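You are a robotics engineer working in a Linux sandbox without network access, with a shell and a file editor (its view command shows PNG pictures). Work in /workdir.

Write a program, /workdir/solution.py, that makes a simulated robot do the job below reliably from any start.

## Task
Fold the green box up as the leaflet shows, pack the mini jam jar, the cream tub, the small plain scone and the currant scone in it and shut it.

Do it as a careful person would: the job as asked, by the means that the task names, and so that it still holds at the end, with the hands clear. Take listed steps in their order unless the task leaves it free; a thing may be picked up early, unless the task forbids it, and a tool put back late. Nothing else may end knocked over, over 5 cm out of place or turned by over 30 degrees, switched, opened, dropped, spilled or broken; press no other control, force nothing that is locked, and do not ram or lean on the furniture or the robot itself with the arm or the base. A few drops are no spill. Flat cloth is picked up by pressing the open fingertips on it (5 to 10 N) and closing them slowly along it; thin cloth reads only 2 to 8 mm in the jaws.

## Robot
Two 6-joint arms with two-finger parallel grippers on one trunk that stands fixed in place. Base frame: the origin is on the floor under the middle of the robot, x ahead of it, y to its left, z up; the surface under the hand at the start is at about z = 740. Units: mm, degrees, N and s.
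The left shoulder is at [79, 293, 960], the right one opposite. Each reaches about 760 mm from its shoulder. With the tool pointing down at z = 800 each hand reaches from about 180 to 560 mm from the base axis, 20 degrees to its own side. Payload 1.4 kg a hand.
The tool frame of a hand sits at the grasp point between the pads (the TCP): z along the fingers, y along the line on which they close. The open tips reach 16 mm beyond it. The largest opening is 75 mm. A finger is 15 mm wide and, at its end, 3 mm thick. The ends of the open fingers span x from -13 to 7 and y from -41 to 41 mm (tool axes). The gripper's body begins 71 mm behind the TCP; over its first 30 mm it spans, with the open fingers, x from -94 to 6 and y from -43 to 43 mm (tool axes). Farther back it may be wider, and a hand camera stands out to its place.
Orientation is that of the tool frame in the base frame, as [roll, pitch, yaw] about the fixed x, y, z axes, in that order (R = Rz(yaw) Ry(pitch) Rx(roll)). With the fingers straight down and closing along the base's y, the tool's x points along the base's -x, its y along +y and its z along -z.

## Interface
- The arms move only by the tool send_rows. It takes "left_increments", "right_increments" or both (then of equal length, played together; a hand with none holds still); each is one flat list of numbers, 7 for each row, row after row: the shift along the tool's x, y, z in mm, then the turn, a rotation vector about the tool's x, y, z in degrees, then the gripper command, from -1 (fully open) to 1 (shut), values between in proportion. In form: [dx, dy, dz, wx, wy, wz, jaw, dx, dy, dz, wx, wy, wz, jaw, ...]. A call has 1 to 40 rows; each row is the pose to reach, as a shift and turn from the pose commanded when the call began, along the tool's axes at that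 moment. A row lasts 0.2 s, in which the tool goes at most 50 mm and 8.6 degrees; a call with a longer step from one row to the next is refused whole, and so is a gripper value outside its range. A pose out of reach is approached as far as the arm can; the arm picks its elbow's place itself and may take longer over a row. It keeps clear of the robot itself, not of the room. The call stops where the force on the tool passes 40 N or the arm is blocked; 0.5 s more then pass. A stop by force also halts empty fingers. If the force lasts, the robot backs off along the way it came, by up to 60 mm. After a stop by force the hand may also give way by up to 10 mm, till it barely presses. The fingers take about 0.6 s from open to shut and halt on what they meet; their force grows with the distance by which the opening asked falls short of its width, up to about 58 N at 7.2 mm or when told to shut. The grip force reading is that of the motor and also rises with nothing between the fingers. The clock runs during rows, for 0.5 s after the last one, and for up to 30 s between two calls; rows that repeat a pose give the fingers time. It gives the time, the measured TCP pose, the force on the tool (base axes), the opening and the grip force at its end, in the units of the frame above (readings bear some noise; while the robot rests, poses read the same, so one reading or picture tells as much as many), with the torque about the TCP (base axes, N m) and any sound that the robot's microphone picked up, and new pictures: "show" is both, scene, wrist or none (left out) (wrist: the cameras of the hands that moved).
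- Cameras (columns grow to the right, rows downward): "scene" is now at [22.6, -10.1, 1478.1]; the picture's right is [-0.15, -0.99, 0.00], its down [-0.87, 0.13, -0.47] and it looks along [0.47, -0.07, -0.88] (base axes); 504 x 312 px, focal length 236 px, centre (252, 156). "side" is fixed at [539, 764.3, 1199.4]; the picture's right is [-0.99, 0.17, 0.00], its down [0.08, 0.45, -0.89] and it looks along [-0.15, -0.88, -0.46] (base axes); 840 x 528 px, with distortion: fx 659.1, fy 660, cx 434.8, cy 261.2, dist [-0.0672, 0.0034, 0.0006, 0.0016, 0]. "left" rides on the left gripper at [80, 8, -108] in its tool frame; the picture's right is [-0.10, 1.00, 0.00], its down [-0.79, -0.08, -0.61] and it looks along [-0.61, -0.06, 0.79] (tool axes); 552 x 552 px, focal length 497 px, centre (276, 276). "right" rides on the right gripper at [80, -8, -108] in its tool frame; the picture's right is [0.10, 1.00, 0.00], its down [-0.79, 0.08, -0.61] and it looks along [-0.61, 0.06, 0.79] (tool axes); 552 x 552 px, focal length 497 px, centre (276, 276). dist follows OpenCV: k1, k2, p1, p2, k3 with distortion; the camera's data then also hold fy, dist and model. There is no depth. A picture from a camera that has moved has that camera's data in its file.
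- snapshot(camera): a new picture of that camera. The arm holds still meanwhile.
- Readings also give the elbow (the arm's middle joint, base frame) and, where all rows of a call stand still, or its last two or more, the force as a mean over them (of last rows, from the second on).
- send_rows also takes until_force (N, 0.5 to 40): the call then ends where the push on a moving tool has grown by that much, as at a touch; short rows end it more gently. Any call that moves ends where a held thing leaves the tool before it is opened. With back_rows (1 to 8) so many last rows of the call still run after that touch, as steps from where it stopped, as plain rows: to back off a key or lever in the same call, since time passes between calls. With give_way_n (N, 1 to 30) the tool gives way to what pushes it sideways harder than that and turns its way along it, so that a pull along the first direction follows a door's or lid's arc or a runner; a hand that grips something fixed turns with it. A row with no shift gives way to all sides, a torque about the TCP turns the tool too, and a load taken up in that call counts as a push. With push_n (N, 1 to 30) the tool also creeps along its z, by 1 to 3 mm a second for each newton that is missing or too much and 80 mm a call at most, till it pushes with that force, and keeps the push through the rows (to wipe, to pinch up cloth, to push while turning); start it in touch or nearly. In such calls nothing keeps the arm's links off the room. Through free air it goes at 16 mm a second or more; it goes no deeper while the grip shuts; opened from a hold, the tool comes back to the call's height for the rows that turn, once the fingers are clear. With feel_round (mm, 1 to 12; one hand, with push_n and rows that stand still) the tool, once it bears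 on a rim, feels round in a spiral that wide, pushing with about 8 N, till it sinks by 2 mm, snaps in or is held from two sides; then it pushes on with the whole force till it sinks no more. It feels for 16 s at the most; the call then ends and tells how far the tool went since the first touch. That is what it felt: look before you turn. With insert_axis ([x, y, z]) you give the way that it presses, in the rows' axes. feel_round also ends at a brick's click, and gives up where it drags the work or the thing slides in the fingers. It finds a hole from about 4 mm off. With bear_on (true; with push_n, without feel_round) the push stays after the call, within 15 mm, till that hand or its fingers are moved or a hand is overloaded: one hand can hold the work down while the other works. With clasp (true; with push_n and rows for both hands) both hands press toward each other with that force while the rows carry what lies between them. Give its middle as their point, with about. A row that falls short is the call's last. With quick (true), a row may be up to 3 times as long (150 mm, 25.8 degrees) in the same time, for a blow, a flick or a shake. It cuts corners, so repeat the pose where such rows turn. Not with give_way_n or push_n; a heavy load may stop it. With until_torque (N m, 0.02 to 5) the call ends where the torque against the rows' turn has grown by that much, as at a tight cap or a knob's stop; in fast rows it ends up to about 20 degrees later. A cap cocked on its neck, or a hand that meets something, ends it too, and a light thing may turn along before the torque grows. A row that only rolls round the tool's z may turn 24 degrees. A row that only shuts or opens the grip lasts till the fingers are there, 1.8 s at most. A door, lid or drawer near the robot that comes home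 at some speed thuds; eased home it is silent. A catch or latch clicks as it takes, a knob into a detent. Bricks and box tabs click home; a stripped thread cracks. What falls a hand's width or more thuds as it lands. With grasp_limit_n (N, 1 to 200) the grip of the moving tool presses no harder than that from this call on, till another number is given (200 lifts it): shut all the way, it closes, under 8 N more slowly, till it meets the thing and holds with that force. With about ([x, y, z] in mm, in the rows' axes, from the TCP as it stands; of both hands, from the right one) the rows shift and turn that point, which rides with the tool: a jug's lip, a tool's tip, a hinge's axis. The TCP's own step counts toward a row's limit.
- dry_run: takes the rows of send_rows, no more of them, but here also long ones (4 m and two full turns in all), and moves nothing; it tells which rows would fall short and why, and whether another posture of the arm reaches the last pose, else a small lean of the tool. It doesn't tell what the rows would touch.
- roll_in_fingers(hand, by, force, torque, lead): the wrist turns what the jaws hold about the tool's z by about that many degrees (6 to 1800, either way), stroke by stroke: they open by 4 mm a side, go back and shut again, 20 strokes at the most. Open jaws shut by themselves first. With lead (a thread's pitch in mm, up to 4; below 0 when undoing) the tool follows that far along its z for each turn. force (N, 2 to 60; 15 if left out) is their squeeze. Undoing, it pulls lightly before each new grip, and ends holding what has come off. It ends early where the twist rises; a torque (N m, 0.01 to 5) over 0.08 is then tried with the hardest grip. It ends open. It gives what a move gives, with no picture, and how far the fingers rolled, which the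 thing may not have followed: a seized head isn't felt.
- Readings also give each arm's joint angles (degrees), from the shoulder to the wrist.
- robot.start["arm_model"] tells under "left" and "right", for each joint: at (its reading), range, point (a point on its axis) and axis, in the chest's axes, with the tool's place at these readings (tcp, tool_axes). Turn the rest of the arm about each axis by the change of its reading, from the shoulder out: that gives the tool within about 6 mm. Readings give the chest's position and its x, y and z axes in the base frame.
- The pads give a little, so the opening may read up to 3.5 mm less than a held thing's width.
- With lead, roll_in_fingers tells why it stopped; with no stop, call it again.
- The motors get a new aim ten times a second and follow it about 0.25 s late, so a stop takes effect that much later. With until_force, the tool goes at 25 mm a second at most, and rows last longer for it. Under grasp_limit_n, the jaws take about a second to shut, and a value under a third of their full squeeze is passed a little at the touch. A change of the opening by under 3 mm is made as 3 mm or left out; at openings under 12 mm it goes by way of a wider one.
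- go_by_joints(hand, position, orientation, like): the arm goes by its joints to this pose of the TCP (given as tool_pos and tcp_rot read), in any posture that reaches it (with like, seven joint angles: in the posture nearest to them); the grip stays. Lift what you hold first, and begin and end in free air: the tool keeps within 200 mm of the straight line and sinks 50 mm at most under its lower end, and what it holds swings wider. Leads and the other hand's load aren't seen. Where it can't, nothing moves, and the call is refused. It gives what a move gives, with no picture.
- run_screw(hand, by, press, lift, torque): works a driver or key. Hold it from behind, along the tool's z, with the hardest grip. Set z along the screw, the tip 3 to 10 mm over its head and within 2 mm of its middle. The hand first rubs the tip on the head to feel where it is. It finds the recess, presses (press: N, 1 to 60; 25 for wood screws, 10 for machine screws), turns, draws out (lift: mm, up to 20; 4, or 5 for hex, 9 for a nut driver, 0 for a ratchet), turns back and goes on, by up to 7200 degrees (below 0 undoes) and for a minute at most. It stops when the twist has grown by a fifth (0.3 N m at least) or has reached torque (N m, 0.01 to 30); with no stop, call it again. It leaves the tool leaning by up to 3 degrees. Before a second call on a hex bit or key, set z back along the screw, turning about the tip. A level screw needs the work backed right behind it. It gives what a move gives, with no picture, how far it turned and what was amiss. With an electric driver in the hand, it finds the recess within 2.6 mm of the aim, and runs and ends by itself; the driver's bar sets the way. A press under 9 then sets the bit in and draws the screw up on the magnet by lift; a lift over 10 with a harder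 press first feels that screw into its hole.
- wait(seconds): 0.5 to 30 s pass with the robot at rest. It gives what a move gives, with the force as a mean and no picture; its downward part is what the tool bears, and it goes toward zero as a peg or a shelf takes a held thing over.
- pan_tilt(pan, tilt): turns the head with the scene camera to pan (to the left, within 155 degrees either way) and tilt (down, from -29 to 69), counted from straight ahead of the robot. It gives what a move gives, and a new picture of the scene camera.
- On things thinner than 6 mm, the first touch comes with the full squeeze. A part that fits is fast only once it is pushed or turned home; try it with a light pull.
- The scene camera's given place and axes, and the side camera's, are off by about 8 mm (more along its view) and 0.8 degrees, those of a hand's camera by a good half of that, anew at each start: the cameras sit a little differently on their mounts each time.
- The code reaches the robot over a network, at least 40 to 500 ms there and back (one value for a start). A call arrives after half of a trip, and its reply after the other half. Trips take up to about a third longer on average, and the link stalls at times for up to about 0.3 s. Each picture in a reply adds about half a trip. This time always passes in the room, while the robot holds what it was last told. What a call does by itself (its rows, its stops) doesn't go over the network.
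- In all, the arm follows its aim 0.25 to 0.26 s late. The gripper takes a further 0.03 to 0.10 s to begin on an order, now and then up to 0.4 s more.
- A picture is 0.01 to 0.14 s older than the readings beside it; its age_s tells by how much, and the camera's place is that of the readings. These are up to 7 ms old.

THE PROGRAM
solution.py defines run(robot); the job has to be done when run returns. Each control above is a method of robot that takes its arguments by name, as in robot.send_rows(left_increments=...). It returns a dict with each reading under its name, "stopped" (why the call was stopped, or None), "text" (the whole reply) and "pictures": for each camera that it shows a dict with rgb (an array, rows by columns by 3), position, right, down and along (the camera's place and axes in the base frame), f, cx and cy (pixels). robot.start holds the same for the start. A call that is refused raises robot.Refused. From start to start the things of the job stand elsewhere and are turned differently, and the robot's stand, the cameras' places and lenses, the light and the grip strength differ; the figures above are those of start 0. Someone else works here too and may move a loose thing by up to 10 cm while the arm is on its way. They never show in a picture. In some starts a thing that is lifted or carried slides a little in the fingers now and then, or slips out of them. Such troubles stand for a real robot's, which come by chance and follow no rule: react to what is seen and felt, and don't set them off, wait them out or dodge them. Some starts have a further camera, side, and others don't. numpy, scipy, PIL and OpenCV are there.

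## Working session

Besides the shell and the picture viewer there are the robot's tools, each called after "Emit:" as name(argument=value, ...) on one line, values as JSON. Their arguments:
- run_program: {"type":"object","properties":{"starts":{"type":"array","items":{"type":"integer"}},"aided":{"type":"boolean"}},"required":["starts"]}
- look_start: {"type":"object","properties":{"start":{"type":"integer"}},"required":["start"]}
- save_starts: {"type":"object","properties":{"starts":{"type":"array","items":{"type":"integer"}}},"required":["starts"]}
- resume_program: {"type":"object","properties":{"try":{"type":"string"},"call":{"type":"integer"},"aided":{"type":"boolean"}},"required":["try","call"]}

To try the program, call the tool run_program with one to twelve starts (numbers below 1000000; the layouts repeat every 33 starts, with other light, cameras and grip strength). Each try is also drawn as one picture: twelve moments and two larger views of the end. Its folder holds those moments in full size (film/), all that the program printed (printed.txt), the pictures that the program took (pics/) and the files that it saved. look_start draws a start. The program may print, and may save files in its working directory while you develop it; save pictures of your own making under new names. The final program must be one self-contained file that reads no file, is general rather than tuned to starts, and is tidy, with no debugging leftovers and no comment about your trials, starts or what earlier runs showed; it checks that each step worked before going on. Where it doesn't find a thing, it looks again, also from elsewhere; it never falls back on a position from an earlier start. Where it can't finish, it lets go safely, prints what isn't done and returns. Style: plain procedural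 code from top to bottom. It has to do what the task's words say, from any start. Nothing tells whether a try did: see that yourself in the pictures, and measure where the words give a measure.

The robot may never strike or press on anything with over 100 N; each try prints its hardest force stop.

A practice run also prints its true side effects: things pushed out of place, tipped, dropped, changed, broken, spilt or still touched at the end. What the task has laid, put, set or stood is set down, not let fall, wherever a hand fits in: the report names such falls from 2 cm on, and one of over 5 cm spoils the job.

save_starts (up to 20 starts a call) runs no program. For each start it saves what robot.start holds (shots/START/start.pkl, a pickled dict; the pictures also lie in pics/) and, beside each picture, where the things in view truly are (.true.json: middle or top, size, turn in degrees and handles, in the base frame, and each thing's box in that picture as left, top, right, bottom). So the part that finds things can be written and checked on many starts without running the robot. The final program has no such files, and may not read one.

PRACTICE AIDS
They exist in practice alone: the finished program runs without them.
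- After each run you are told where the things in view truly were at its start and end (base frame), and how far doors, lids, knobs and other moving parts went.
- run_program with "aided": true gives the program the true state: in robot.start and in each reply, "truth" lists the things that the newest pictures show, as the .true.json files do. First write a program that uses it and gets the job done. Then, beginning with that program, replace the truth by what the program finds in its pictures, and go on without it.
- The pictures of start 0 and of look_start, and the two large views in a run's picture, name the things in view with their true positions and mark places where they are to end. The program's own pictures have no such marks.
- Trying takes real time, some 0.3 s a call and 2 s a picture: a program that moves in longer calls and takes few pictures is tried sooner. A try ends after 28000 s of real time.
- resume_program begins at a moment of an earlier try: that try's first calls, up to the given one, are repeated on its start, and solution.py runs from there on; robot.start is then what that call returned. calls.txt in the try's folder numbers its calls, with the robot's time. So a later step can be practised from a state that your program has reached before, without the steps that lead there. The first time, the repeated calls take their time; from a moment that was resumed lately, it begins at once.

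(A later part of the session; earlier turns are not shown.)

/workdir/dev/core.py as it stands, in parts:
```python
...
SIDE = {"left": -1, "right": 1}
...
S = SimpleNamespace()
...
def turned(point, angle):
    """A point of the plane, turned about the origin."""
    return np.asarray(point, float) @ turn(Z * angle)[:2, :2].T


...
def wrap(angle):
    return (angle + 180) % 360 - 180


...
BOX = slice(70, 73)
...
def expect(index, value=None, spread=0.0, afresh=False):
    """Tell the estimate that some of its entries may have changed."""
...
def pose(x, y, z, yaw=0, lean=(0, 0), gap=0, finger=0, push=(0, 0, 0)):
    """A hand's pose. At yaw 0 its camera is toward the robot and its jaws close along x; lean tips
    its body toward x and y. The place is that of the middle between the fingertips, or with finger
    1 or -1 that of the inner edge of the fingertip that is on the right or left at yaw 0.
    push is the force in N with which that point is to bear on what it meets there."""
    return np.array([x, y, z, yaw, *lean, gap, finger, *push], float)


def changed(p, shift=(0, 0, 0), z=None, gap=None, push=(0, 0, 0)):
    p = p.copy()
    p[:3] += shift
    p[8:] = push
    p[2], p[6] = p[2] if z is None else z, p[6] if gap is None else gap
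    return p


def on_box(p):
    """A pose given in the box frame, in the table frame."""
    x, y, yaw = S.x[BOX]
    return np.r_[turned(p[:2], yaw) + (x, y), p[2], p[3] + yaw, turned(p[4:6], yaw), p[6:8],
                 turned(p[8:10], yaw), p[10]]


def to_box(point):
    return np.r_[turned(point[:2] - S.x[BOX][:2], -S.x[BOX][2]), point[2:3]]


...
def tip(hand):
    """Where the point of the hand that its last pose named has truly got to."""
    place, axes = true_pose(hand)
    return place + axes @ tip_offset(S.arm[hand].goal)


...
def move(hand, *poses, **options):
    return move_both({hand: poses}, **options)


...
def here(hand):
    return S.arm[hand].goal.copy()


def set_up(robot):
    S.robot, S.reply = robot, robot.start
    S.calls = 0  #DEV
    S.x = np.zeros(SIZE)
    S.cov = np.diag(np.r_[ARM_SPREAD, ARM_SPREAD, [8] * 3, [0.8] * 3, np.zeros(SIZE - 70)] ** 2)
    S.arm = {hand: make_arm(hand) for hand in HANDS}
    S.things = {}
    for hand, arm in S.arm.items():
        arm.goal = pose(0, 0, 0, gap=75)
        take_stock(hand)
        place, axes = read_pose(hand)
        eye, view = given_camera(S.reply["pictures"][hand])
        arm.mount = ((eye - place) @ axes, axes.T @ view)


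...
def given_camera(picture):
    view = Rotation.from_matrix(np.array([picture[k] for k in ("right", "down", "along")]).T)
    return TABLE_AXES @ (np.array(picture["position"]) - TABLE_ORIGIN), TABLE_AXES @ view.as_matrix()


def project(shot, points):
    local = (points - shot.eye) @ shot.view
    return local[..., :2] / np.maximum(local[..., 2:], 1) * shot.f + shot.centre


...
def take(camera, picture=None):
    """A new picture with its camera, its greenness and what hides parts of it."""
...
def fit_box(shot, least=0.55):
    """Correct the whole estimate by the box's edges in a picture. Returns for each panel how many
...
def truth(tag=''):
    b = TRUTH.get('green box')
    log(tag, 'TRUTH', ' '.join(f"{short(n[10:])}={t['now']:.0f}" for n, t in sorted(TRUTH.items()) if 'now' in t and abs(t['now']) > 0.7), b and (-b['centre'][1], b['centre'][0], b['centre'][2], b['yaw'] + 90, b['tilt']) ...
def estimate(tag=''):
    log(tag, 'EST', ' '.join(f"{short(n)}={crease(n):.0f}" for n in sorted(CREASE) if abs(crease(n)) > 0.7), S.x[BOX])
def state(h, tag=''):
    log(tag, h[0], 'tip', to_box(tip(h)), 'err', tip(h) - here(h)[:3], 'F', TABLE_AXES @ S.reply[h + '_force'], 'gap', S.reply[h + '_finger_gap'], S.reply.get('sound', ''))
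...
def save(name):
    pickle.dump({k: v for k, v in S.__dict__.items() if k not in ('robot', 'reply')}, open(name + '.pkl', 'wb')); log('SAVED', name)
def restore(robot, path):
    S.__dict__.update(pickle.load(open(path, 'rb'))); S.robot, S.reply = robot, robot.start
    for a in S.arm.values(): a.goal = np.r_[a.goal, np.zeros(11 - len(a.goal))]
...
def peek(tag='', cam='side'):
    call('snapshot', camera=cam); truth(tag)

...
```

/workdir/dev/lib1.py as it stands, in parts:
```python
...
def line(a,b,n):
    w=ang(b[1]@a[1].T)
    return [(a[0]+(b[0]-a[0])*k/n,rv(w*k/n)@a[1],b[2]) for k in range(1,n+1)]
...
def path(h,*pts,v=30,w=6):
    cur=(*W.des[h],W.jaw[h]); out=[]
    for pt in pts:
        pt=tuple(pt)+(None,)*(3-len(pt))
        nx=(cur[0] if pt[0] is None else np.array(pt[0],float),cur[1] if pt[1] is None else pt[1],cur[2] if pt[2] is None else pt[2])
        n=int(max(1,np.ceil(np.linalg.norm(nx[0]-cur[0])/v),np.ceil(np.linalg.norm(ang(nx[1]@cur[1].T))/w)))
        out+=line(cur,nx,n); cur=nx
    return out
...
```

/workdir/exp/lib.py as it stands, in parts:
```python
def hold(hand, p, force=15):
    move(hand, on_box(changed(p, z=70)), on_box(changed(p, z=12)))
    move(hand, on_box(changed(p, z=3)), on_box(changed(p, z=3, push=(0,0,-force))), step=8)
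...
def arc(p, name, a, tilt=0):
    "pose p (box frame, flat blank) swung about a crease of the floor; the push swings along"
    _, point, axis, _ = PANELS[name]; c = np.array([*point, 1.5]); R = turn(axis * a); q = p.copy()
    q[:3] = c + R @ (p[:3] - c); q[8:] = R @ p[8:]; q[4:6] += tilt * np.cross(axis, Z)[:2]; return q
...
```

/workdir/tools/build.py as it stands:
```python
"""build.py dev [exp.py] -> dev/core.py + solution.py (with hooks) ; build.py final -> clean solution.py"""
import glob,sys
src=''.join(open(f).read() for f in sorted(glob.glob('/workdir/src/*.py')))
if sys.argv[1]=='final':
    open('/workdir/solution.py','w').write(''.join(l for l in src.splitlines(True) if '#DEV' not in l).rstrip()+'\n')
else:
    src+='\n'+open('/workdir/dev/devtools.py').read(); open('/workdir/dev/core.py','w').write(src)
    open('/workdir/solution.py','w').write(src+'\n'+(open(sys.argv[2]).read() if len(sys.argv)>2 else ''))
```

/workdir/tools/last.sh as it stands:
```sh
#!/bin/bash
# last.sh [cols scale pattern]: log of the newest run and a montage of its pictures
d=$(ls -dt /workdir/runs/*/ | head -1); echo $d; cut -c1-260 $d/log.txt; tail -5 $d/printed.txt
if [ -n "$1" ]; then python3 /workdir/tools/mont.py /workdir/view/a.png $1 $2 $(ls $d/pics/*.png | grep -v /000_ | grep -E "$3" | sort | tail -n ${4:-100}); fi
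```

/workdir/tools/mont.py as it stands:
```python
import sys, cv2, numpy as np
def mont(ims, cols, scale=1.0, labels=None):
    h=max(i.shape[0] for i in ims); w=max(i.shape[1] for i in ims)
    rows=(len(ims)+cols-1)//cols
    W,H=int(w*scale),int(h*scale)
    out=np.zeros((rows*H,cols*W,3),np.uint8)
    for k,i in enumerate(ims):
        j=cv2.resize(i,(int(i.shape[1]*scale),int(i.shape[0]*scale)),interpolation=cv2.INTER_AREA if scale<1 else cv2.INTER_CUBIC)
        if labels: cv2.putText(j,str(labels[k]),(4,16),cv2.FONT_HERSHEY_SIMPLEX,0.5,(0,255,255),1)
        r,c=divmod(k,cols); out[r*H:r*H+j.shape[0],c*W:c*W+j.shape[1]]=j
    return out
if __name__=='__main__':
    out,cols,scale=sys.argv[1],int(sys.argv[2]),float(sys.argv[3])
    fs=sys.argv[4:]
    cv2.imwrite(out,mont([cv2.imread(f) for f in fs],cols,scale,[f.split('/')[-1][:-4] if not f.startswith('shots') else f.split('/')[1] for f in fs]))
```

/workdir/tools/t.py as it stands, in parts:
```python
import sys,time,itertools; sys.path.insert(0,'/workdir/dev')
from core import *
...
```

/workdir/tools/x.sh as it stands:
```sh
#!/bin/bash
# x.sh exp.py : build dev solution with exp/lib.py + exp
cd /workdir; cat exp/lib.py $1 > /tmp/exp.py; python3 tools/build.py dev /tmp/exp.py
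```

View /workdir/view/a.png

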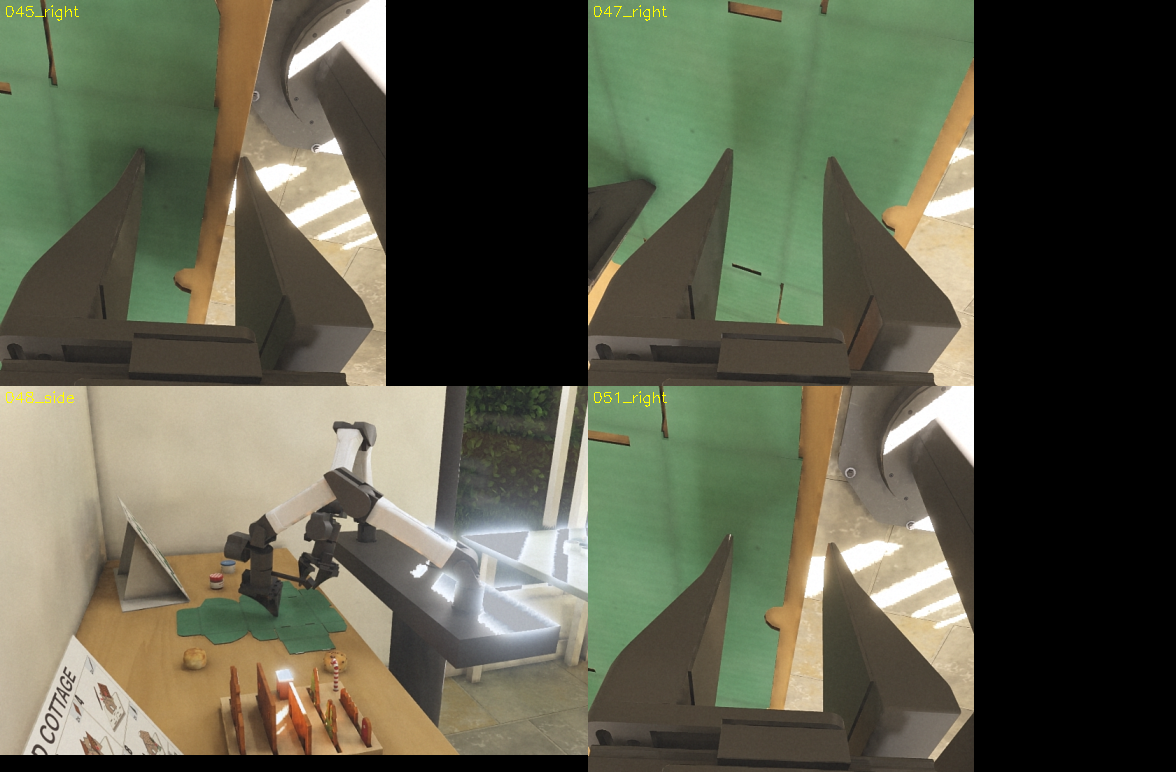

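```bash
cd /workdir; cat > tools/top.py <<'E'
import sys,pickle,numpy as np,cv2,json
sys.path.insert(0,'/workdir/dev'); from core import *
import types
ims=[]
for s in map(int,sys.argv[1:]):
    st=pickle.load(open(f'/workdir/shots/{s}/start.pkl','rb')); p=st['pictures']['scene']; eye,view=given_camera(p)
    sh=types.SimpleNamespace(eye=eye,view=view,f=p['f'],centre=np.array([p['cx'],p['cy']]))
    xs,ys=np.meshgrid(np.arange(-600,600,4.),np.arange(950,0,-4.))
    px=project(sh,np.stack([xs,ys,0*xs],-1)).astype(np.float32)
    im=cv2.remap(np.asarray(p['rgb'])[...,::-1].copy(),px[...,0]-.5,px[...,1]-.5,cv2.INTER_LINEAR)
    for y in range(100,950,100): cv2.line(im,(0,(950-y)//4),(8,(950-y)//4),(255,255,255)); cv2.line(im,(146,(950-y)//4),(154,(950-y)//4),(255,255,255))
    cv2.putText(im,str(s),(10,15),0,.5,(0,255,255)); ims.append(im)
while len(ims)%6: ims.append(0*ims[0])
cv2.imwrite('/workdir/view/a.png',np.vstack([np.hstack(ims[i:i+6]) for i in range(0,len(ims),6)]))
E
python3 tools/top.py $(seq 0 32)
```

```text
(no output)
```

View /workdir/view/a.png

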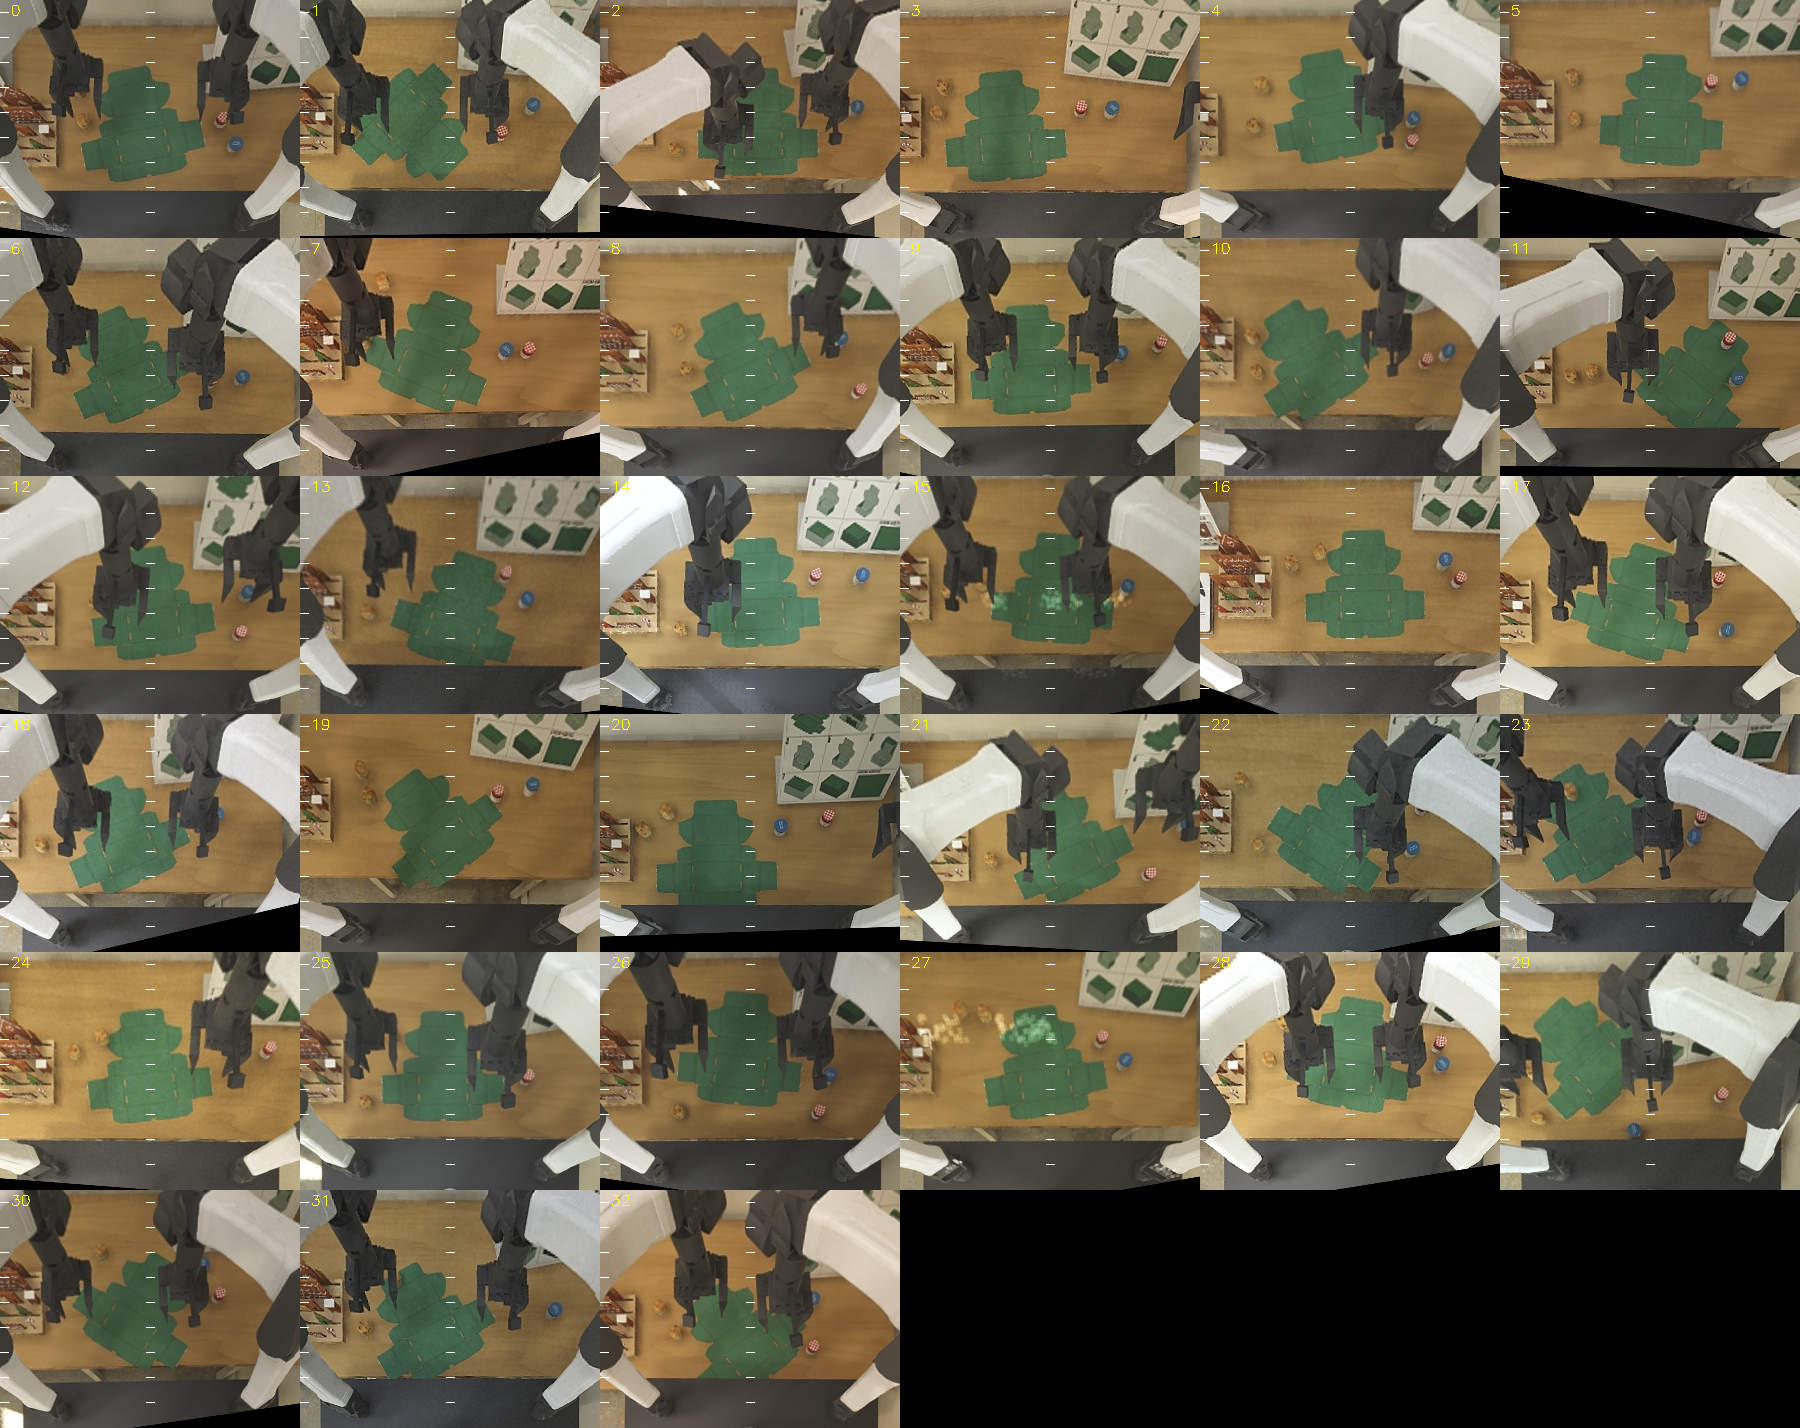

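```bash
cd /workdir
cat >> exp/lib.py <<'E'
def drag(hand, goal, at=(0,40), N=6):
    start=S.x[BOX].copy(); p=pose(*at,3,SIDE[hand]*20-wrap(start[2]-goal[2])/2,gap=70)
    move(hand,on_box(changed(p,z=70)),on_box(changed(p,z=10)))
    move(hand,on_box(changed(p,push=(0,0,-N))),step=8); state(hand,'pressed')
    a=on_box(p); S.x[BOX]=goal; b=on_box(p); way=(b-a)[:3]/np.linalg.norm((b-a)[:3])*.5*N
    move(hand,changed(a,push=way-N*Z),changed(b,push=way-N*Z),changed(b,push=-N*Z),step=12,spin=3); state(hand,'dragged')
    move(hand,changed(b),changed(b,z=90),step=15)
    expect(BOX,None,[8,8,3]); fit_box(take(hand)); estimate(); truth()
E
cat > exp/e3.py <<'E'
def run(robot):
    restore(robot,'/workdir/runs/017_start2/a.pkl')
    drag('left',np.array([10,405,0.]))
    H=pose(-30,45,0,-30,(-15,0))
    p=pose(70,-127,0,90,(0,-10),40,-1)
    move('left',on_box(changed(H,z=70)))
    move('right',on_box(changed(p,(0,-8,70)))); fit_box(take('right')); estimate()
    hold('left',H,20); state('left','hold')
    save('h')
    N=6
    move('right',on_box(changed(p,(0,-6,12))))
    move('right',on_box(changed(p,(0,-5,0),push=(0,0,-3))),step=5); state('right','down')
    move('right',on_box(changed(p,push=(0,N,-3))),step=5); state('right','preload'); peek('','right')
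    q=changed(p,push=(0,N,0))
    move('right',on_box(q),*[on_box(arc(changed(q,push=(0,N,min(a/6,2.4))),'front',a)) for a in (7,14,21,28)],step=10); state('right','lifted'); peek('','right'); peek()
    move('right',changed(here('right'),(0,-25,0))); peek('released','right')
E
tools/x.sh exp/e3.py; python3 dev/fake.py
```

```text
Traceback (most recent call last):
  File "/workdir/dev/fake.py", line 19, in <module>
    g['run'](types.SimpleNamespace(start=st)); print('fake ok',S.calls)
    ~~~~~~~~^^^^^^^^^^^^^^^^^^^^^^^^^^^^^^^^^
  File "/workdir/solution.py", line 760, in run
    drag('left',np.array([10,405,0.]))
    ~~~~^^^^^^^^^^^^^^^^^^^^^^^^^^^^^^
  File "/workdir/solution.py", line 752, in drag
    move(hand,on_box(changed(p,z=70)),on_box(changed(p,z=10)))
    ~~~~^^^^^^^^^^^^^^^^^^^^^^^^^^^^^^^^^^^^^^^^^^^^^^^^^^^^^^
  File "/workdir/solution.py", line 397, in move
    return move_both({hand: poses}, **options)
  File "/workdir/solution.py", line 374, in move_both
    plans = {hand: plan_rows(hand, poses, step, spin) for hand, poses in paths.items()}
                   ~~~~~~~~~^^^^^^^^^^^^^^^^^^^^^^^^^
  File "/workdir/solution.py", line 360, in plan_rows
    raise Failed(f"the {hand} hand does not reach {p[:3].round()}")
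<run_path>.Failed: the left hand does not reach [ 16. 427.  79.]
```

Emit:
resume_program(try="017_start2", call=26, aided=true)

```text
start 2: the program crashed; ended at 53 s after 0 calls; force stops 0; side effects: none; picture: runs/024_start2/film.png
truly, at the start (base frame, mm): green box middle [388.0, -44.0, 742.0], turned -90.0 degrees; mini jam jar middle [568.0, -282.0, 761.0], turned -25.0 degrees; green box inside top [392.0, -44.0, 743.0], turned -90.0 degrees; cream tub middle [515.0, -431.0, 757.0], turned -10.0 degrees; small plain scone middle [658.0, 192.0, 758.0], turned 87.0 degrees; currant scone middle [363.0, 282.0, 758.0], turned 44.0 degrees; green box right front ear middle [295.0, -171.0, 742.0], turned to -0.0 degrees (shut 90.0, open 0.0); green box left front ear middle [295.0, 84.0, 742.0], turned to -0.0 degrees (shut 90.0, open 0.0); green box right outer wall middle [389.0, -180.0, 742.0], turned to 0.0 degrees (shut 90.0, open 0.0); green box right wall top middle [389.0, -216.0, 742.0], turned to -0.0 degrees (shut 90.0, open 0.0); green box right inner wall middle [389.0, -252.0, 742.0], turned to -0.0 degrees (shut 90.0, open 0.0); green box front wall middle [294.0, -44.0, 742.0], turned to -0.0 degrees (shut 90.0, open 0.0); green box left outer wall middle [388.0, 93.0, 742.0], turned to 0.0 degrees (shut 90.0, open 0.0); green box right back ear middle [482.0, -171.0, 742.0], turned to -0.0 degrees (shut 90.0, open 0.0); green box left wall top middle [388.0, 129.0, 742.0], turned to -0.0 degrees (shut 90.0, open 0.0); green box left inner wall middle [388.0, 165.0, 742.0], turned to -0.0 degrees (shut 90.0, open 0.0)
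truly, at the end (base frame, mm): green box middle [388.0, -44.0, 742.0], turned -90.0 degrees; mini jam jar middle [568.0, -282.0, 761.0], turned -25.0 degrees; green box inside top [392.0, -44.0, 743.0], turned -90.0 degrees; cream tub middle [515.0, -431.0, 757.0], turned -10.0 degrees; small plain scone middle [658.0, 192.0, 758.0], turned 87.0 degrees; currant scone middle [363.0, 282.0, 758.0], turned 44.0 degrees; striped candy cane middle [399.0, 384.0, 786.0], turned -90.0 degrees; green box right inner wall middle [389.0, -252.0, 742.0], turned to -0.0 degrees (shut 90.0, open 0.0); gingerbread fence middle [399.0, 468.0, 770.0], turned -90.0 degrees; pointed fir biscuit middle [449.0, 422.0, 791.0], turned -90.0 degrees; green box right front ear middle [295.0, -171.0, 742.0], turned to -0.0 degrees (shut 90.0, open 0.0); green box right wall top middle [389.0, -216.0, 742.0], turned to -0.0 degrees (shut 90.0, open 0.0); gingerbread chimney middle [499.0, 387.0, 784.0], turned -90.0 degrees; green box right outer wall middle [389.0, -180.0, 742.0], turned to 0.0 degrees (shut 90.0, open 0.0); green box left inner wall middle [388.0, 165.0, 742.0], turned to -0.0 degrees (shut 90.0, open 0.0); red door biscuit middle [399.0, 551.0, 777.0], turned -90.0 degrees
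truly, parts that move: green box right front ear turns from 90 (shut) to 0 (open) degrees: -0 at the start, -0 to -0 on the way, -0 at the end; green box left front ear turns from 90 (shut) to 0 (open) degrees: -0 at the start, -0 to -0 on the way, -0 at the end; green box right outer wall turns from 90 (shut) to 0 (open) degrees: 0 at the start, 0 to 0 on the way, 0 at the end; green box right wall top turns from 90 (shut) to 0 (open) degrees: -0 at the start, -0 to -0 on the way, -0 at the end; green box right inner wall turns from 90 (shut) to 0 (open) degrees: -0 at the start, -0 to -0 on the way, -0 at the end; green box front wall turns from 90 (shut) to 0 (open) degrees: -0 at the start, -0 to -0 on the way, -0 at the end; green box left outer wall turns from 90 (shut) to 0 (open) degrees: 0 at the start, 0 to 0 on the way, 0 at the end; green box right back ear turns from 90 (shut) to 0 (open) degrees: -0 at the start, -0 to -0 on the way, -0 at the end
Traceback (most recent call last):
  File "solution.py", line 760, in run
    drag('left',np.array([10,405,0.]))
    ~~~~^^^^^^^^^^^^^^^^^^^^^^^^^^^^^^
  File "solution.py", line 752, in drag
    move(hand,on_box(changed(p,z=70)),on_box(changed(p,z=10)))
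    ~~~~^^^^^^^^^^^^^^^^^^^^^^^^^^^^^^^^^^^^^^^^^^^^^^^^^^^^^^
  File "solution.py", line 397, in move
    return move_both({hand: poses}, **options)
  File "solution.py", line 374, in move_both
    plans = {hand: plan_rows(hand, poses, step, spin) for hand, poses in paths.items()}
                   ~~~~~~~~~^^^^^^^^^^^^^^^^^^^^^^^^^
  File "solution.py", line 360, in plan_rows
    raise Failed(f"the {hand} hand does not reach {p[:3].round()}")
<run_path>.Failed: the left hand does not reach [ 16. 427.  79.]
```

```bash
cd /workdir; tools/last.sh 2 0.7 . 4
```

```text
/workdir/runs/024_start2/
    plans = {hand: plan_rows(hand, poses, step, spin) for hand, poses in paths.items()}
                   ~~~~~~~~~^^^^^^^^^^^^^^^^^^^^^^^^^
  File "solution.py", line 360, in plan_rows
    raise Failed(f"the {hand} hand does not reach {p[:3].round()}")
<run_path>.Failed: the left hand does not reach [ 16. 427.  79.]ls: cannot access '/workdir/runs/024_start2//pics/*.png': No such file or directory
Traceback (most recent call last):
  File "/workdir/tools/mont.py", line 15, in <module>
    cv2.imwrite(out,mont([cv2.imread(f) for f in fs],cols,scale,[f.split('/')[-1][:-4] if not f.startswith('shots') else f.split('/')[1] for f in fs]))
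                    ~~~~^^^^^^^^^^^^^^^^^^^^^^^^^^^^^^^^^^^^^^^^^^^^^^^^^^^^^^^^^^^^^^^^^^^^^^^^^^^^^^^^^^^^^^^^^^^^^^^^^^^^^^^^^^^^^^^^^^^^^^^^^^^^^^
  File "/workdir/tools/mont.py", line 3, in mont
    h=max(i.shape[0] for i in ims); w=max(i.shape[1] for i in ims)
ValueError: max() iterable argument is empty
```

View /workdir/view/a.png

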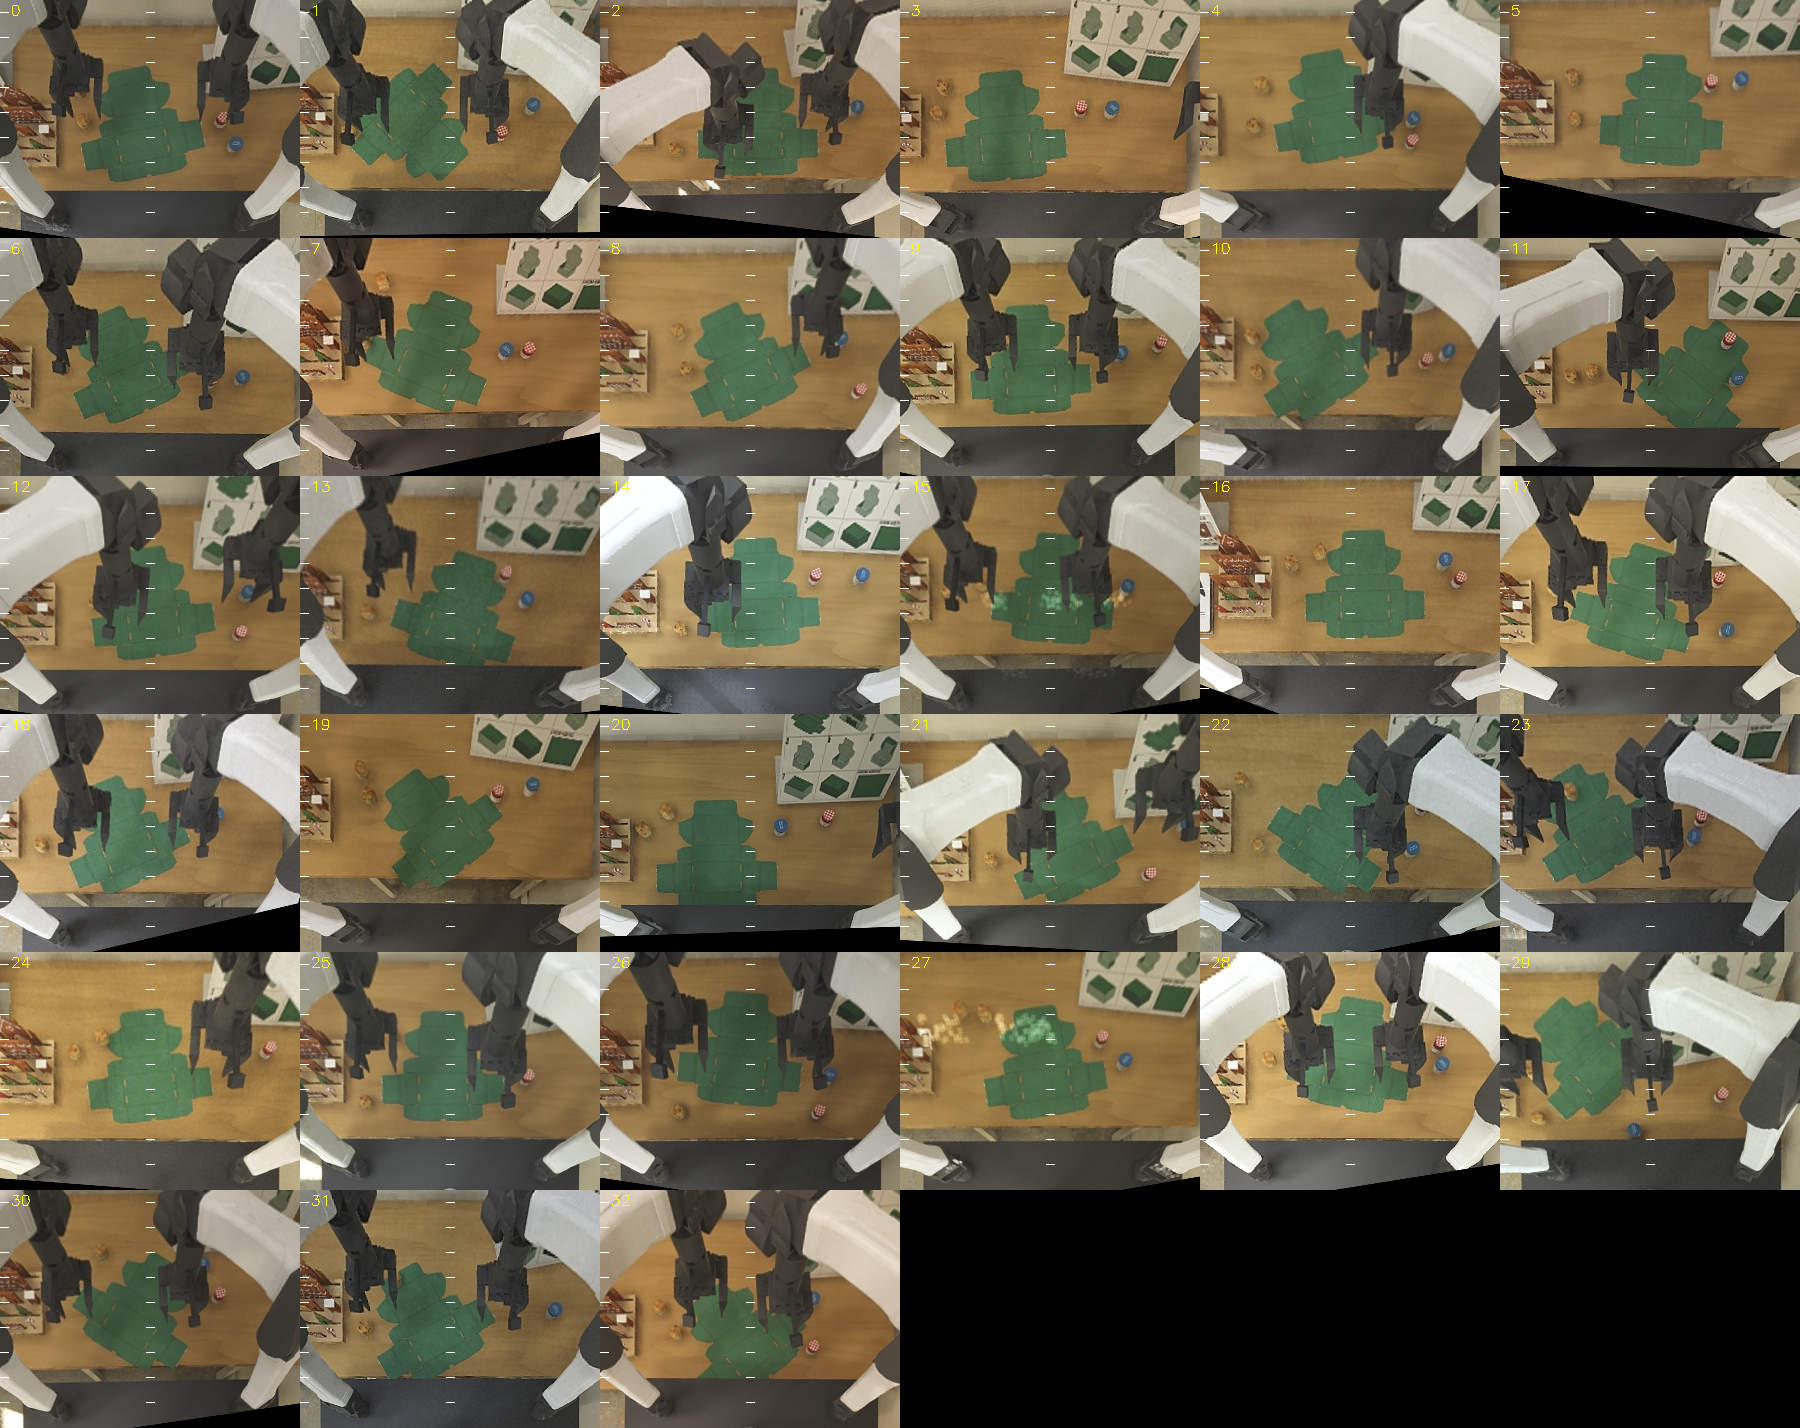

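```bash
cd /workdir; python3 - <<'E'
s=open('exp/lib.py').read()
s=s.replace("def drag(hand, goal, at=(0,40), N=6):","def drag(hand, goal, at=(0,0), N=6):").replace("p=pose(*at,3,SIDE[hand]*20-wrap(start[2]-goal[2])/2,gap=70)","yaw=SIDE[hand]*40-wrap(start[2]-goal[2])/2; p=pose(*at,3,yaw,turned((0,-15),yaw),gap=70)")
open('exp/lib.py','w').write(s)
E
tools/x.sh exp/e3.py; python3 dev/fake.py 2>&1 | tail -3
```

```text
fake ok 43
```

Emit:
resume_program(try="017_start2", call=26, aided=true)

```text
start 2: the program ran to its end; ended at 85 s after 19 calls; force stops 0; side effects: tea box is still touched; picture: runs/025_start2/film.png
truly, at the start (base frame, mm): green box middle [388.0, -44.0, 742.0], turned -90.0 degrees; mini jam jar middle [568.0, -282.0, 761.0], turned -25.0 degrees; green box inside top [392.0, -44.0, 743.0], turned -90.0 degrees; cream tub middle [515.0, -431.0, 757.0], turned -10.0 degrees; small plain scone middle [658.0, 192.0, 758.0], turned 87.0 degrees; currant scone middle [363.0, 282.0, 758.0], turned 44.0 degrees; green box right front ear middle [295.0, -171.0, 742.0], turned to -0.0 degrees (shut 90.0, open 0.0); green box left front ear middle [295.0, 84.0, 742.0], turned to -0.0 degrees (shut 90.0, open 0.0); green box right outer wall middle [389.0, -180.0, 742.0], turned to 0.0 degrees (shut 90.0, open 0.0); green box right wall top middle [389.0, -216.0, 742.0], turned to -0.0 degrees (shut 90.0, open 0.0); green box right inner wall middle [389.0, -252.0, 742.0], turned to -0.0 degrees (shut 90.0, open 0.0); green box front wall middle [294.0, -44.0, 742.0], turned to -0.0 degrees (shut 90.0, open 0.0); green box left outer wall middle [388.0, 93.0, 742.0], turned to 0.0 degrees (shut 90.0, open 0.0);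 green box right back ear middle [482.0, -171.0, 742.0], turned to -0.0 degrees (shut 90.0, open 0.0); green box left wall top middle [388.0, 129.0, 742.0], turned to -0.0 degrees (shut 90.0, open 0.0); green box left inner wall middle [388.0, 165.0, 742.0], turned to -0.0 degrees (shut 90.0, open 0.0)
truly, at the end (base frame, mm): green box middle [395.0, -33.0, 741.0], turned -89.0 degrees; mini jam jar middle [568.0, -282.0, 761.0], turned -25.0 degrees; green box inside top [399.0, -33.0, 743.0], turned -89.0 degrees; cream tub middle [515.0, -431.0, 757.0], turned -10.0 degrees; small plain scone middle [658.0, 192.0, 758.0], turned 87.0 degrees; currant scone middle [363.0, 282.0, 758.0], turned 44.0 degrees; green box back wall middle [490.0, -31.0, 741.0], turned to 0.0 degrees (shut 90.0, open 0.0); green box right front ear middle [304.0, -162.0, 742.0], turned to -0.0 degrees (shut 90.0, open 0.0); green box front wall middle [301.0, -35.0, 742.0], turned to -0.0 degrees (shut 90.0, open 0.0); green box left back ear middle [486.0, 96.0, 742.0], turned to 0.0 degrees (shut 90.0, open 0.0); green box left outer wall middle [393.0, 104.0, 742.0], turned to 0.0 degrees (shut 90.0, open 0.0); green box left wall top middle [392.0, 140.0, 742.0], turned to -0.0 degrees (shut 90.0, open 0.0); green box lid middle [583.0, -30.0, 742.0], turned to -0.0 degrees (shut 90.0, open 0.0); green box right outer wall middle [398.0, -169.0, 742.0], turned to 0.2 degrees (shut 90.0, open 0.0); green box left lid wing middle [581.0, 87.0, 742.0], turned to 0.0 degrees (shut 90.0, open 0.0); green box left front ear middle [300.0, 93.0, 742.0], turned to 0.0 degrees (shut 90.0, open 0.0)
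truly, parts that move: green box right front ear turns from 90 (shut) to 0 (open) degrees: -0 at the start, -0 to -0 on the way, -0 at the end; green box left front ear turns from 90 (shut) to 0 (open) degrees: -0 at the start, -0 to -0 on the way, 0 at the end; green box right outer wall turns from 90 (shut) to 0 (open) degrees: 0 at the start, 0 to 0.2 on the way, 0.2 at the end; green box right wall top turns from 90 (shut) to 0 (open) degrees: -0 at the start, -0 to -0 on the way, -0 at the end; green box right inner wall turns from 90 (shut) to 0 (open) degrees: -0 at the start, -0 to -0 on the way, -0 at the end; green box front wall turns from 90 (shut) to 0 (open) degrees: -0 at the start, -0 to 0.1 on the way, -0 at the end; green box left outer wall turns from 90 (shut) to 0 (open) degrees: 0 at the start, 0 to 0.1 on the way, 0 at the end; green box right back ear turns from 90 (shut) to 0 (open) degrees: -0 at the start, -0 to -0 on the way, 0 at the end
```

```bash
cd /workdir; rm -f view/a.png; tools/last.sh 2 0.6 . 4
```

```text
/workdir/runs/025_start2/
#28 pressed l tip [-2.  -1.2  4.6] err [-2.  -1.2  1.6] F [ 0.6 -1.8  8. ] gap 72.0 
#29 dragged l tip [3.9 1.1 4.2] err [3.9 1.1 1.2] F [ 0.  -0.2  4.5] gap 72.0 
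#31 fit left 92/111 [-0.2  0.   0.1  0.1  0.   0.  17.8 -1.3 -0.6]
#31  EST  [ 27.8 403.7  -0.6]
#31  TRUTH  (32.0, 392.0, 741.0, 0.0, 0)
#34 fit right 56/56 [ 0.3  1.3  0.4  0.1  0.   0.   1.1 -1.2 -0. ]
#34  EST  [ 28.9 402.4  -0.6]
#36 hold l tip [-33.3  43.8   1.8] err [-3.3 -1.2 -1.2] F [-3.1 -2.1 21.4] gap 0.0 
#36 SAVED h
#38 down r tip [  70.2 -136.5    2.4] err [ 0.2 -4.5  2.4] F [ 0.1 -2.9  8.4] gap 39.1 
#39 preload r tip [  68.9 -124.9    2.2] err [-1.   2.1  2.2] F [ 2.1 -8.1  0.9] gap 39.4 
#40  TRUTH  (32.0, 393.0, 741.0, 0.0, 0)
#41 lifted r tip [ 55.2 -85.8  41. ] err [-14.4  34.4  10.1] F [-0.1 -0.6 -0.5] gap 39.1 
#42  TRUTH  (33.0, 395.0, 741.0, 1.0, 0)
#43  TRUTH  (33.0, 395.0, 741.0, 1.0, 0)
#45 released TRUTH  (33.0, 395.0, 741.0, 1.0, 0)
```

```bash
cd /workdir; cat runs/025_start2/calls.txt | cut -c1-100 | sed -n 34,38p; cat > exp/e4.py <<'E'
def run(robot):
    restore(robot,'/workdir/runs/025_start2/h.pkl')
    for alpha,N,gap in ((10,4,40),(3,4,70),(20,4,30)):
        p=pose(70,-127,0,90,(0,-alpha),gap,-1)
        move('right',on_box(changed(p,(0,-6,12))))
        move('right',on_box(changed(p,(0,-4,0),push=(0,0,-4))),step=5); state('right',('down',alpha,N))
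        move('right',on_box(changed(p,push=(0,N+2,-6))),step=5); state('right','preload'); peek('','right')
        q=changed(p,push=(0,N,0))
        for a in (0,2,4,7,10,14,18,22):
            move('right',on_box(arc(changed(q,push=(0,N,min(a/6,2.4))),'front',a)),step=10); state('right',a); peek('','right')
            if to_box(tip('right'))[1]>-112: break
        move('right',changed(here('right'),(0,-25,0)))
    peek('released','right')
E
tools/x.sh exp/e4.py; python3 dev/fake.py 2>&1 | tail -3
```

```text
34 70.3 s snapshot
35 72.1 s send_rows
36 74.8 s send_rows
37 76.1 s send_rows
38 77.8 s send_rows
fake ok 58
```

Emit:
resume_program(try="025_start2", call=36, aided=true)

```text
start 2: the program ran to its end; ended at 126 s after 50 calls; force stops 0; side effects: tea box is still touched; picture: runs/026_start2/film.png
truly, at the start (base frame, mm): green box middle [388.0, -44.0, 742.0], turned -90.0 degrees; mini jam jar middle [568.0, -282.0, 761.0], turned -25.0 degrees; green box inside top [392.0, -44.0, 743.0], turned -90.0 degrees; cream tub middle [515.0, -431.0, 757.0], turned -10.0 degrees; small plain scone middle [658.0, 192.0, 758.0], turned 87.0 degrees; currant scone middle [363.0, 282.0, 758.0], turned 44.0 degrees; green box right front ear middle [295.0, -171.0, 742.0], turned to -0.0 degrees (shut 90.0, open 0.0); green box left front ear middle [295.0, 84.0, 742.0], turned to -0.0 degrees (shut 90.0, open 0.0); green box right outer wall middle [389.0, -180.0, 742.0], turned to 0.0 degrees (shut 90.0, open 0.0); green box right wall top middle [389.0, -216.0, 742.0], turned to -0.0 degrees (shut 90.0, open 0.0); green box right inner wall middle [389.0, -252.0, 742.0], turned to -0.0 degrees (shut 90.0, open 0.0); green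 box front wall middle [294.0, -44.0, 742.0], turned to -0.0 degrees (shut 90.0, open 0.0); green box left outer wall middle [388.0, 93.0, 742.0], turned to 0.0 degrees (shut 90.0, open 0.0); green box right back ear middle [482.0, -171.0, 742.0], turned to -0.0 degrees (shut 90.0, open 0.0); green box left wall top middle [388.0, 129.0, 742.0], turned to -0.0 degrees (shut 90.0, open 0.0); green box left inner wall middle [388.0, 165.0, 742.0], turned to -0.0 degrees (shut 90.0, open 0.0)
truly, at the end (base frame, mm): green box middle [395.0, -33.0, 741.0], turned -89.0 degrees; mini jam jar middle [568.0, -282.0, 761.0], turned -25.0 degrees; green box inside top [399.0, -33.0, 743.0], turned -89.0 degrees; cream tub middle [515.0, -431.0, 757.0], turned -10.0 degrees; small plain scone middle [658.0, 192.0, 758.0], turned 87.0 degrees; currant scone middle [363.0, 282.0, 758.0], turned 44.0 degrees; green box back wall middle [489.0, -32.0, 742.0], turned to 0.0 degrees (shut 90.0, open 0.0); green box right front ear middle [303.0, -161.0, 742.0], turned to 0.0 degrees (shut 90.0, open 0.0); green box front wall middle [300.0, -33.0, 742.0], turned to 0.8 degrees (shut 90.0, open 0.0); green box left back ear middle [487.0, 96.0, 742.0], turned to 0.0 degrees (shut 90.0, open 0.0); green box left outer wall middle [393.0, 104.0, 742.0], turned to 0.1 degrees (shut 90.0, open 0.0); green box left wall top middle [393.0, 140.0, 742.0], turned to -0.0 degrees (shut 90.0, open 0.0); green box lid middle [582.0, -31.0, 742.0], turned to -0.0 degrees (shut 90.0, open 0.0); green box right outer wall middle [396.0, -169.0, 742.0], turned to 0.2 degrees (shut 90.0, open 0.0); green box left lid wing middle [582.0, 86.0, 742.0], turned to 0.0 degrees (shut 90.0, open 0.0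); green box left front ear middle [300.0, 94.0, 742.0], turned to 0.1 degrees (shut 90.0, open 0.0)
truly, parts that move: green box right front ear turns from 90 (shut) to 0 (open) degrees: -0 at the start, -0 to -0 on the way, 0 at the end; green box left front ear turns from 90 (shut) to 0 (open) degrees: -0 at the start, -0 to 0.1 on the way, 0.1 at the end; green box right outer wall turns from 90 (shut) to 0 (open) degrees: 0 at the start, 0 to 0.2 on the way, 0.2 at the end; green box right wall top turns from 90 (shut) to 0 (open) degrees: -0 at the start, -0 to -0 on the way, -0 at the end; green box right inner wall turns from 90 (shut) to 0 (open) degrees: -0 at the start, -0 to -0 on the way, -0 at the end; green box front wall turns from 90 (shut) to 0 (open) degrees: -0 at the start, -0 to 7.4 on the way, 0.8 at the end; green box left outer wall turns from 90 (shut) to 0 (open) degrees: 0 at the start, 0 to 0.1 on the way, 0.1 at the end; green box right back ear turns from 90 (shut) to 0 (open) degrees: -0 at the start, -0 to -0 on the way, 0 at the end
```

```bash
cd /workdir; rm -f view/a.png; tools/last.sh 2 0.6 . 4 | grep -v 'TRUTH  ('
```

```text
/workdir/runs/026_start2/
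#38 ('down', 10, 4) r tip [  71.5 -135.7    1.8] err [ 1.4 -4.7  1.8] F [-0.3 -1.1  9.6] gap 38.9 
#39 preload r tip [  71.  -133.6    1.7] err [ 1.  -6.6  1.7] F [ -0.1 -10.5  10.1] gap 39.6 
#41 0 r tip [  70.  -125.5    2.1] err [0.1 1.5 2.1] F [ 2.4 -3.8 -1.3] gap 39.2 
#43 2 r tip [  69.9 -125.3    2.7] err [-0.   1.7  0.4] F [ 1.2 -3.8 -1.7] gap 39.2 
#45 4 r tip [  69.9 -125.6    4.5] err [-0.1  1.4 -0.1] F [-0.3 -3.6 -2.1] gap 39.2 
#46  TRUTH Fr=2 (32.0, 392.0, 741.0, 0.0, 0)
#47 7 r tip [  69.5 -125.5    7.3] err [-0.5  1.2 -0.7] F [ 0.6 -4.1 -2.6] gap 39.2 
#48  TRUTH Fr=5 (32.0, 392.0, 741.0, 0.0, 0)
#49 10 r tip [  69.8 -125.    10.7] err [-0.1  1.3 -0.7] F [-0.1 -4.7 -4.9] gap 39.2 
#50  TRUTH Fr=7 (32.0, 393.0, 742.0, 0.0, 0)
#51 14 r tip [  62.7 -101.7   24.4] err [-7.  23.8  8.5] F [ 1.3 -2.9 -0.7] gap 39.1 
#55 ('down', 3, 4) r tip [  69.2 -133.6    1.4] err [-0.8 -2.6  1.4] F [ 0.6 -1.4  6.2] gap 70.0 
#56 preload r tip [  68.5 -128.7    1.4] err [-1.5 -1.7  1.4] F [ 1.1 -9.6  8.3] gap 70.6 
#58 0 r tip [  68.1 -123.     1.8] err [-1.8  4.1  1.8] F [-0.5 -1.5 -3. ] gap 70.4 
#60 2 r tip [  67.9 -123.     2.6] err [-2.   4.   0.3] F [ 1.4 -3.2 -3.1] gap 70.4 
#61  TRUTH Fr=1 (32.0, 394.0, 741.0, 0.0, 0)
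#62 4 r tip [  68.  -122.9    4. ] err [-1.9  4.1 -0.6] F [ 0.6 -3.3 -2.1] gap 70.4 
#63  TRUTH Fr=2 (32.0, 394.0, 741.0, 0.0, 0)
#64 7 r tip [  67.5 -122.8    7.3] err [-2.4  3.9 -0.7] F [-0.4 -3.5 -3.9] gap 70.4 
#65  TRUTH Fr=5 (32.0, 394.0, 741.0, 0.0, 0)
#66 10 r tip [  68.3 -119.9   10.8] err [-1.7  6.4 -0.6] F [ 0.8 -2.2 -1.8] gap 70.0 
#68 14 r tip [ 60.8 -94.4  20.4] err [-8.8 31.1  4.5] F [-0.3 -0.2 -1.1] gap 70.0 
#72 ('down', 20, 4) r tip [  70.8 -137.8    2.6] err [ 0.7 -6.8  2.6] F [ 1.5 -4.2 11.3] gap 30.1 
#73 preload r tip [  67.8 -123.6    3.3] err [-2.1  3.4  3.3] F [ 1.6 -8.2  9.2] gap 30.4 
#75 0 r tip [  67.8 -123.     3. ] err [-2.1  4.1  3. ] F [ 2.  -3.4 -0.8] gap 30.4 
#77 2 r tip [  68.1 -122.7    4. ] err [-1.8  4.3  1.7] F [ 1.2 -1.4 -3.2] gap 30.4 
#78  TRUTH Fr=1 (33.0, 395.0, 741.0, 1.0, 0)
#79 4 r tip [  67.9 -123.     6. ] err [-2.1  4.   1.4] F [ 3.5 -3.3 -0.3] gap 30.4 
#80  TRUTH Fr=3 (33.0, 395.0, 741.0, 1.0, 0)
#81 7 r tip [  66.9 -116.6   11.5] err [-3.  10.1  3.5] F [-0.2 -0.2 -2.9] gap 30.2 
#82  TRUTH Fr=1 (33.0, 395.0, 741.0, 1.0, 0)
#83 10 r tip [  57.1 -102.6   22.5] err [-12.7  23.8  11.1] F [ 0.2 -1.4 -1.3] gap 30.2 
#84  TRUTH Fr=1 (33.0, 395.0, 741.0, 1.0, 0)
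#86 released TRUTH Fr=1 (33.0, 395.0, 741.0, 1.0, 0)
```

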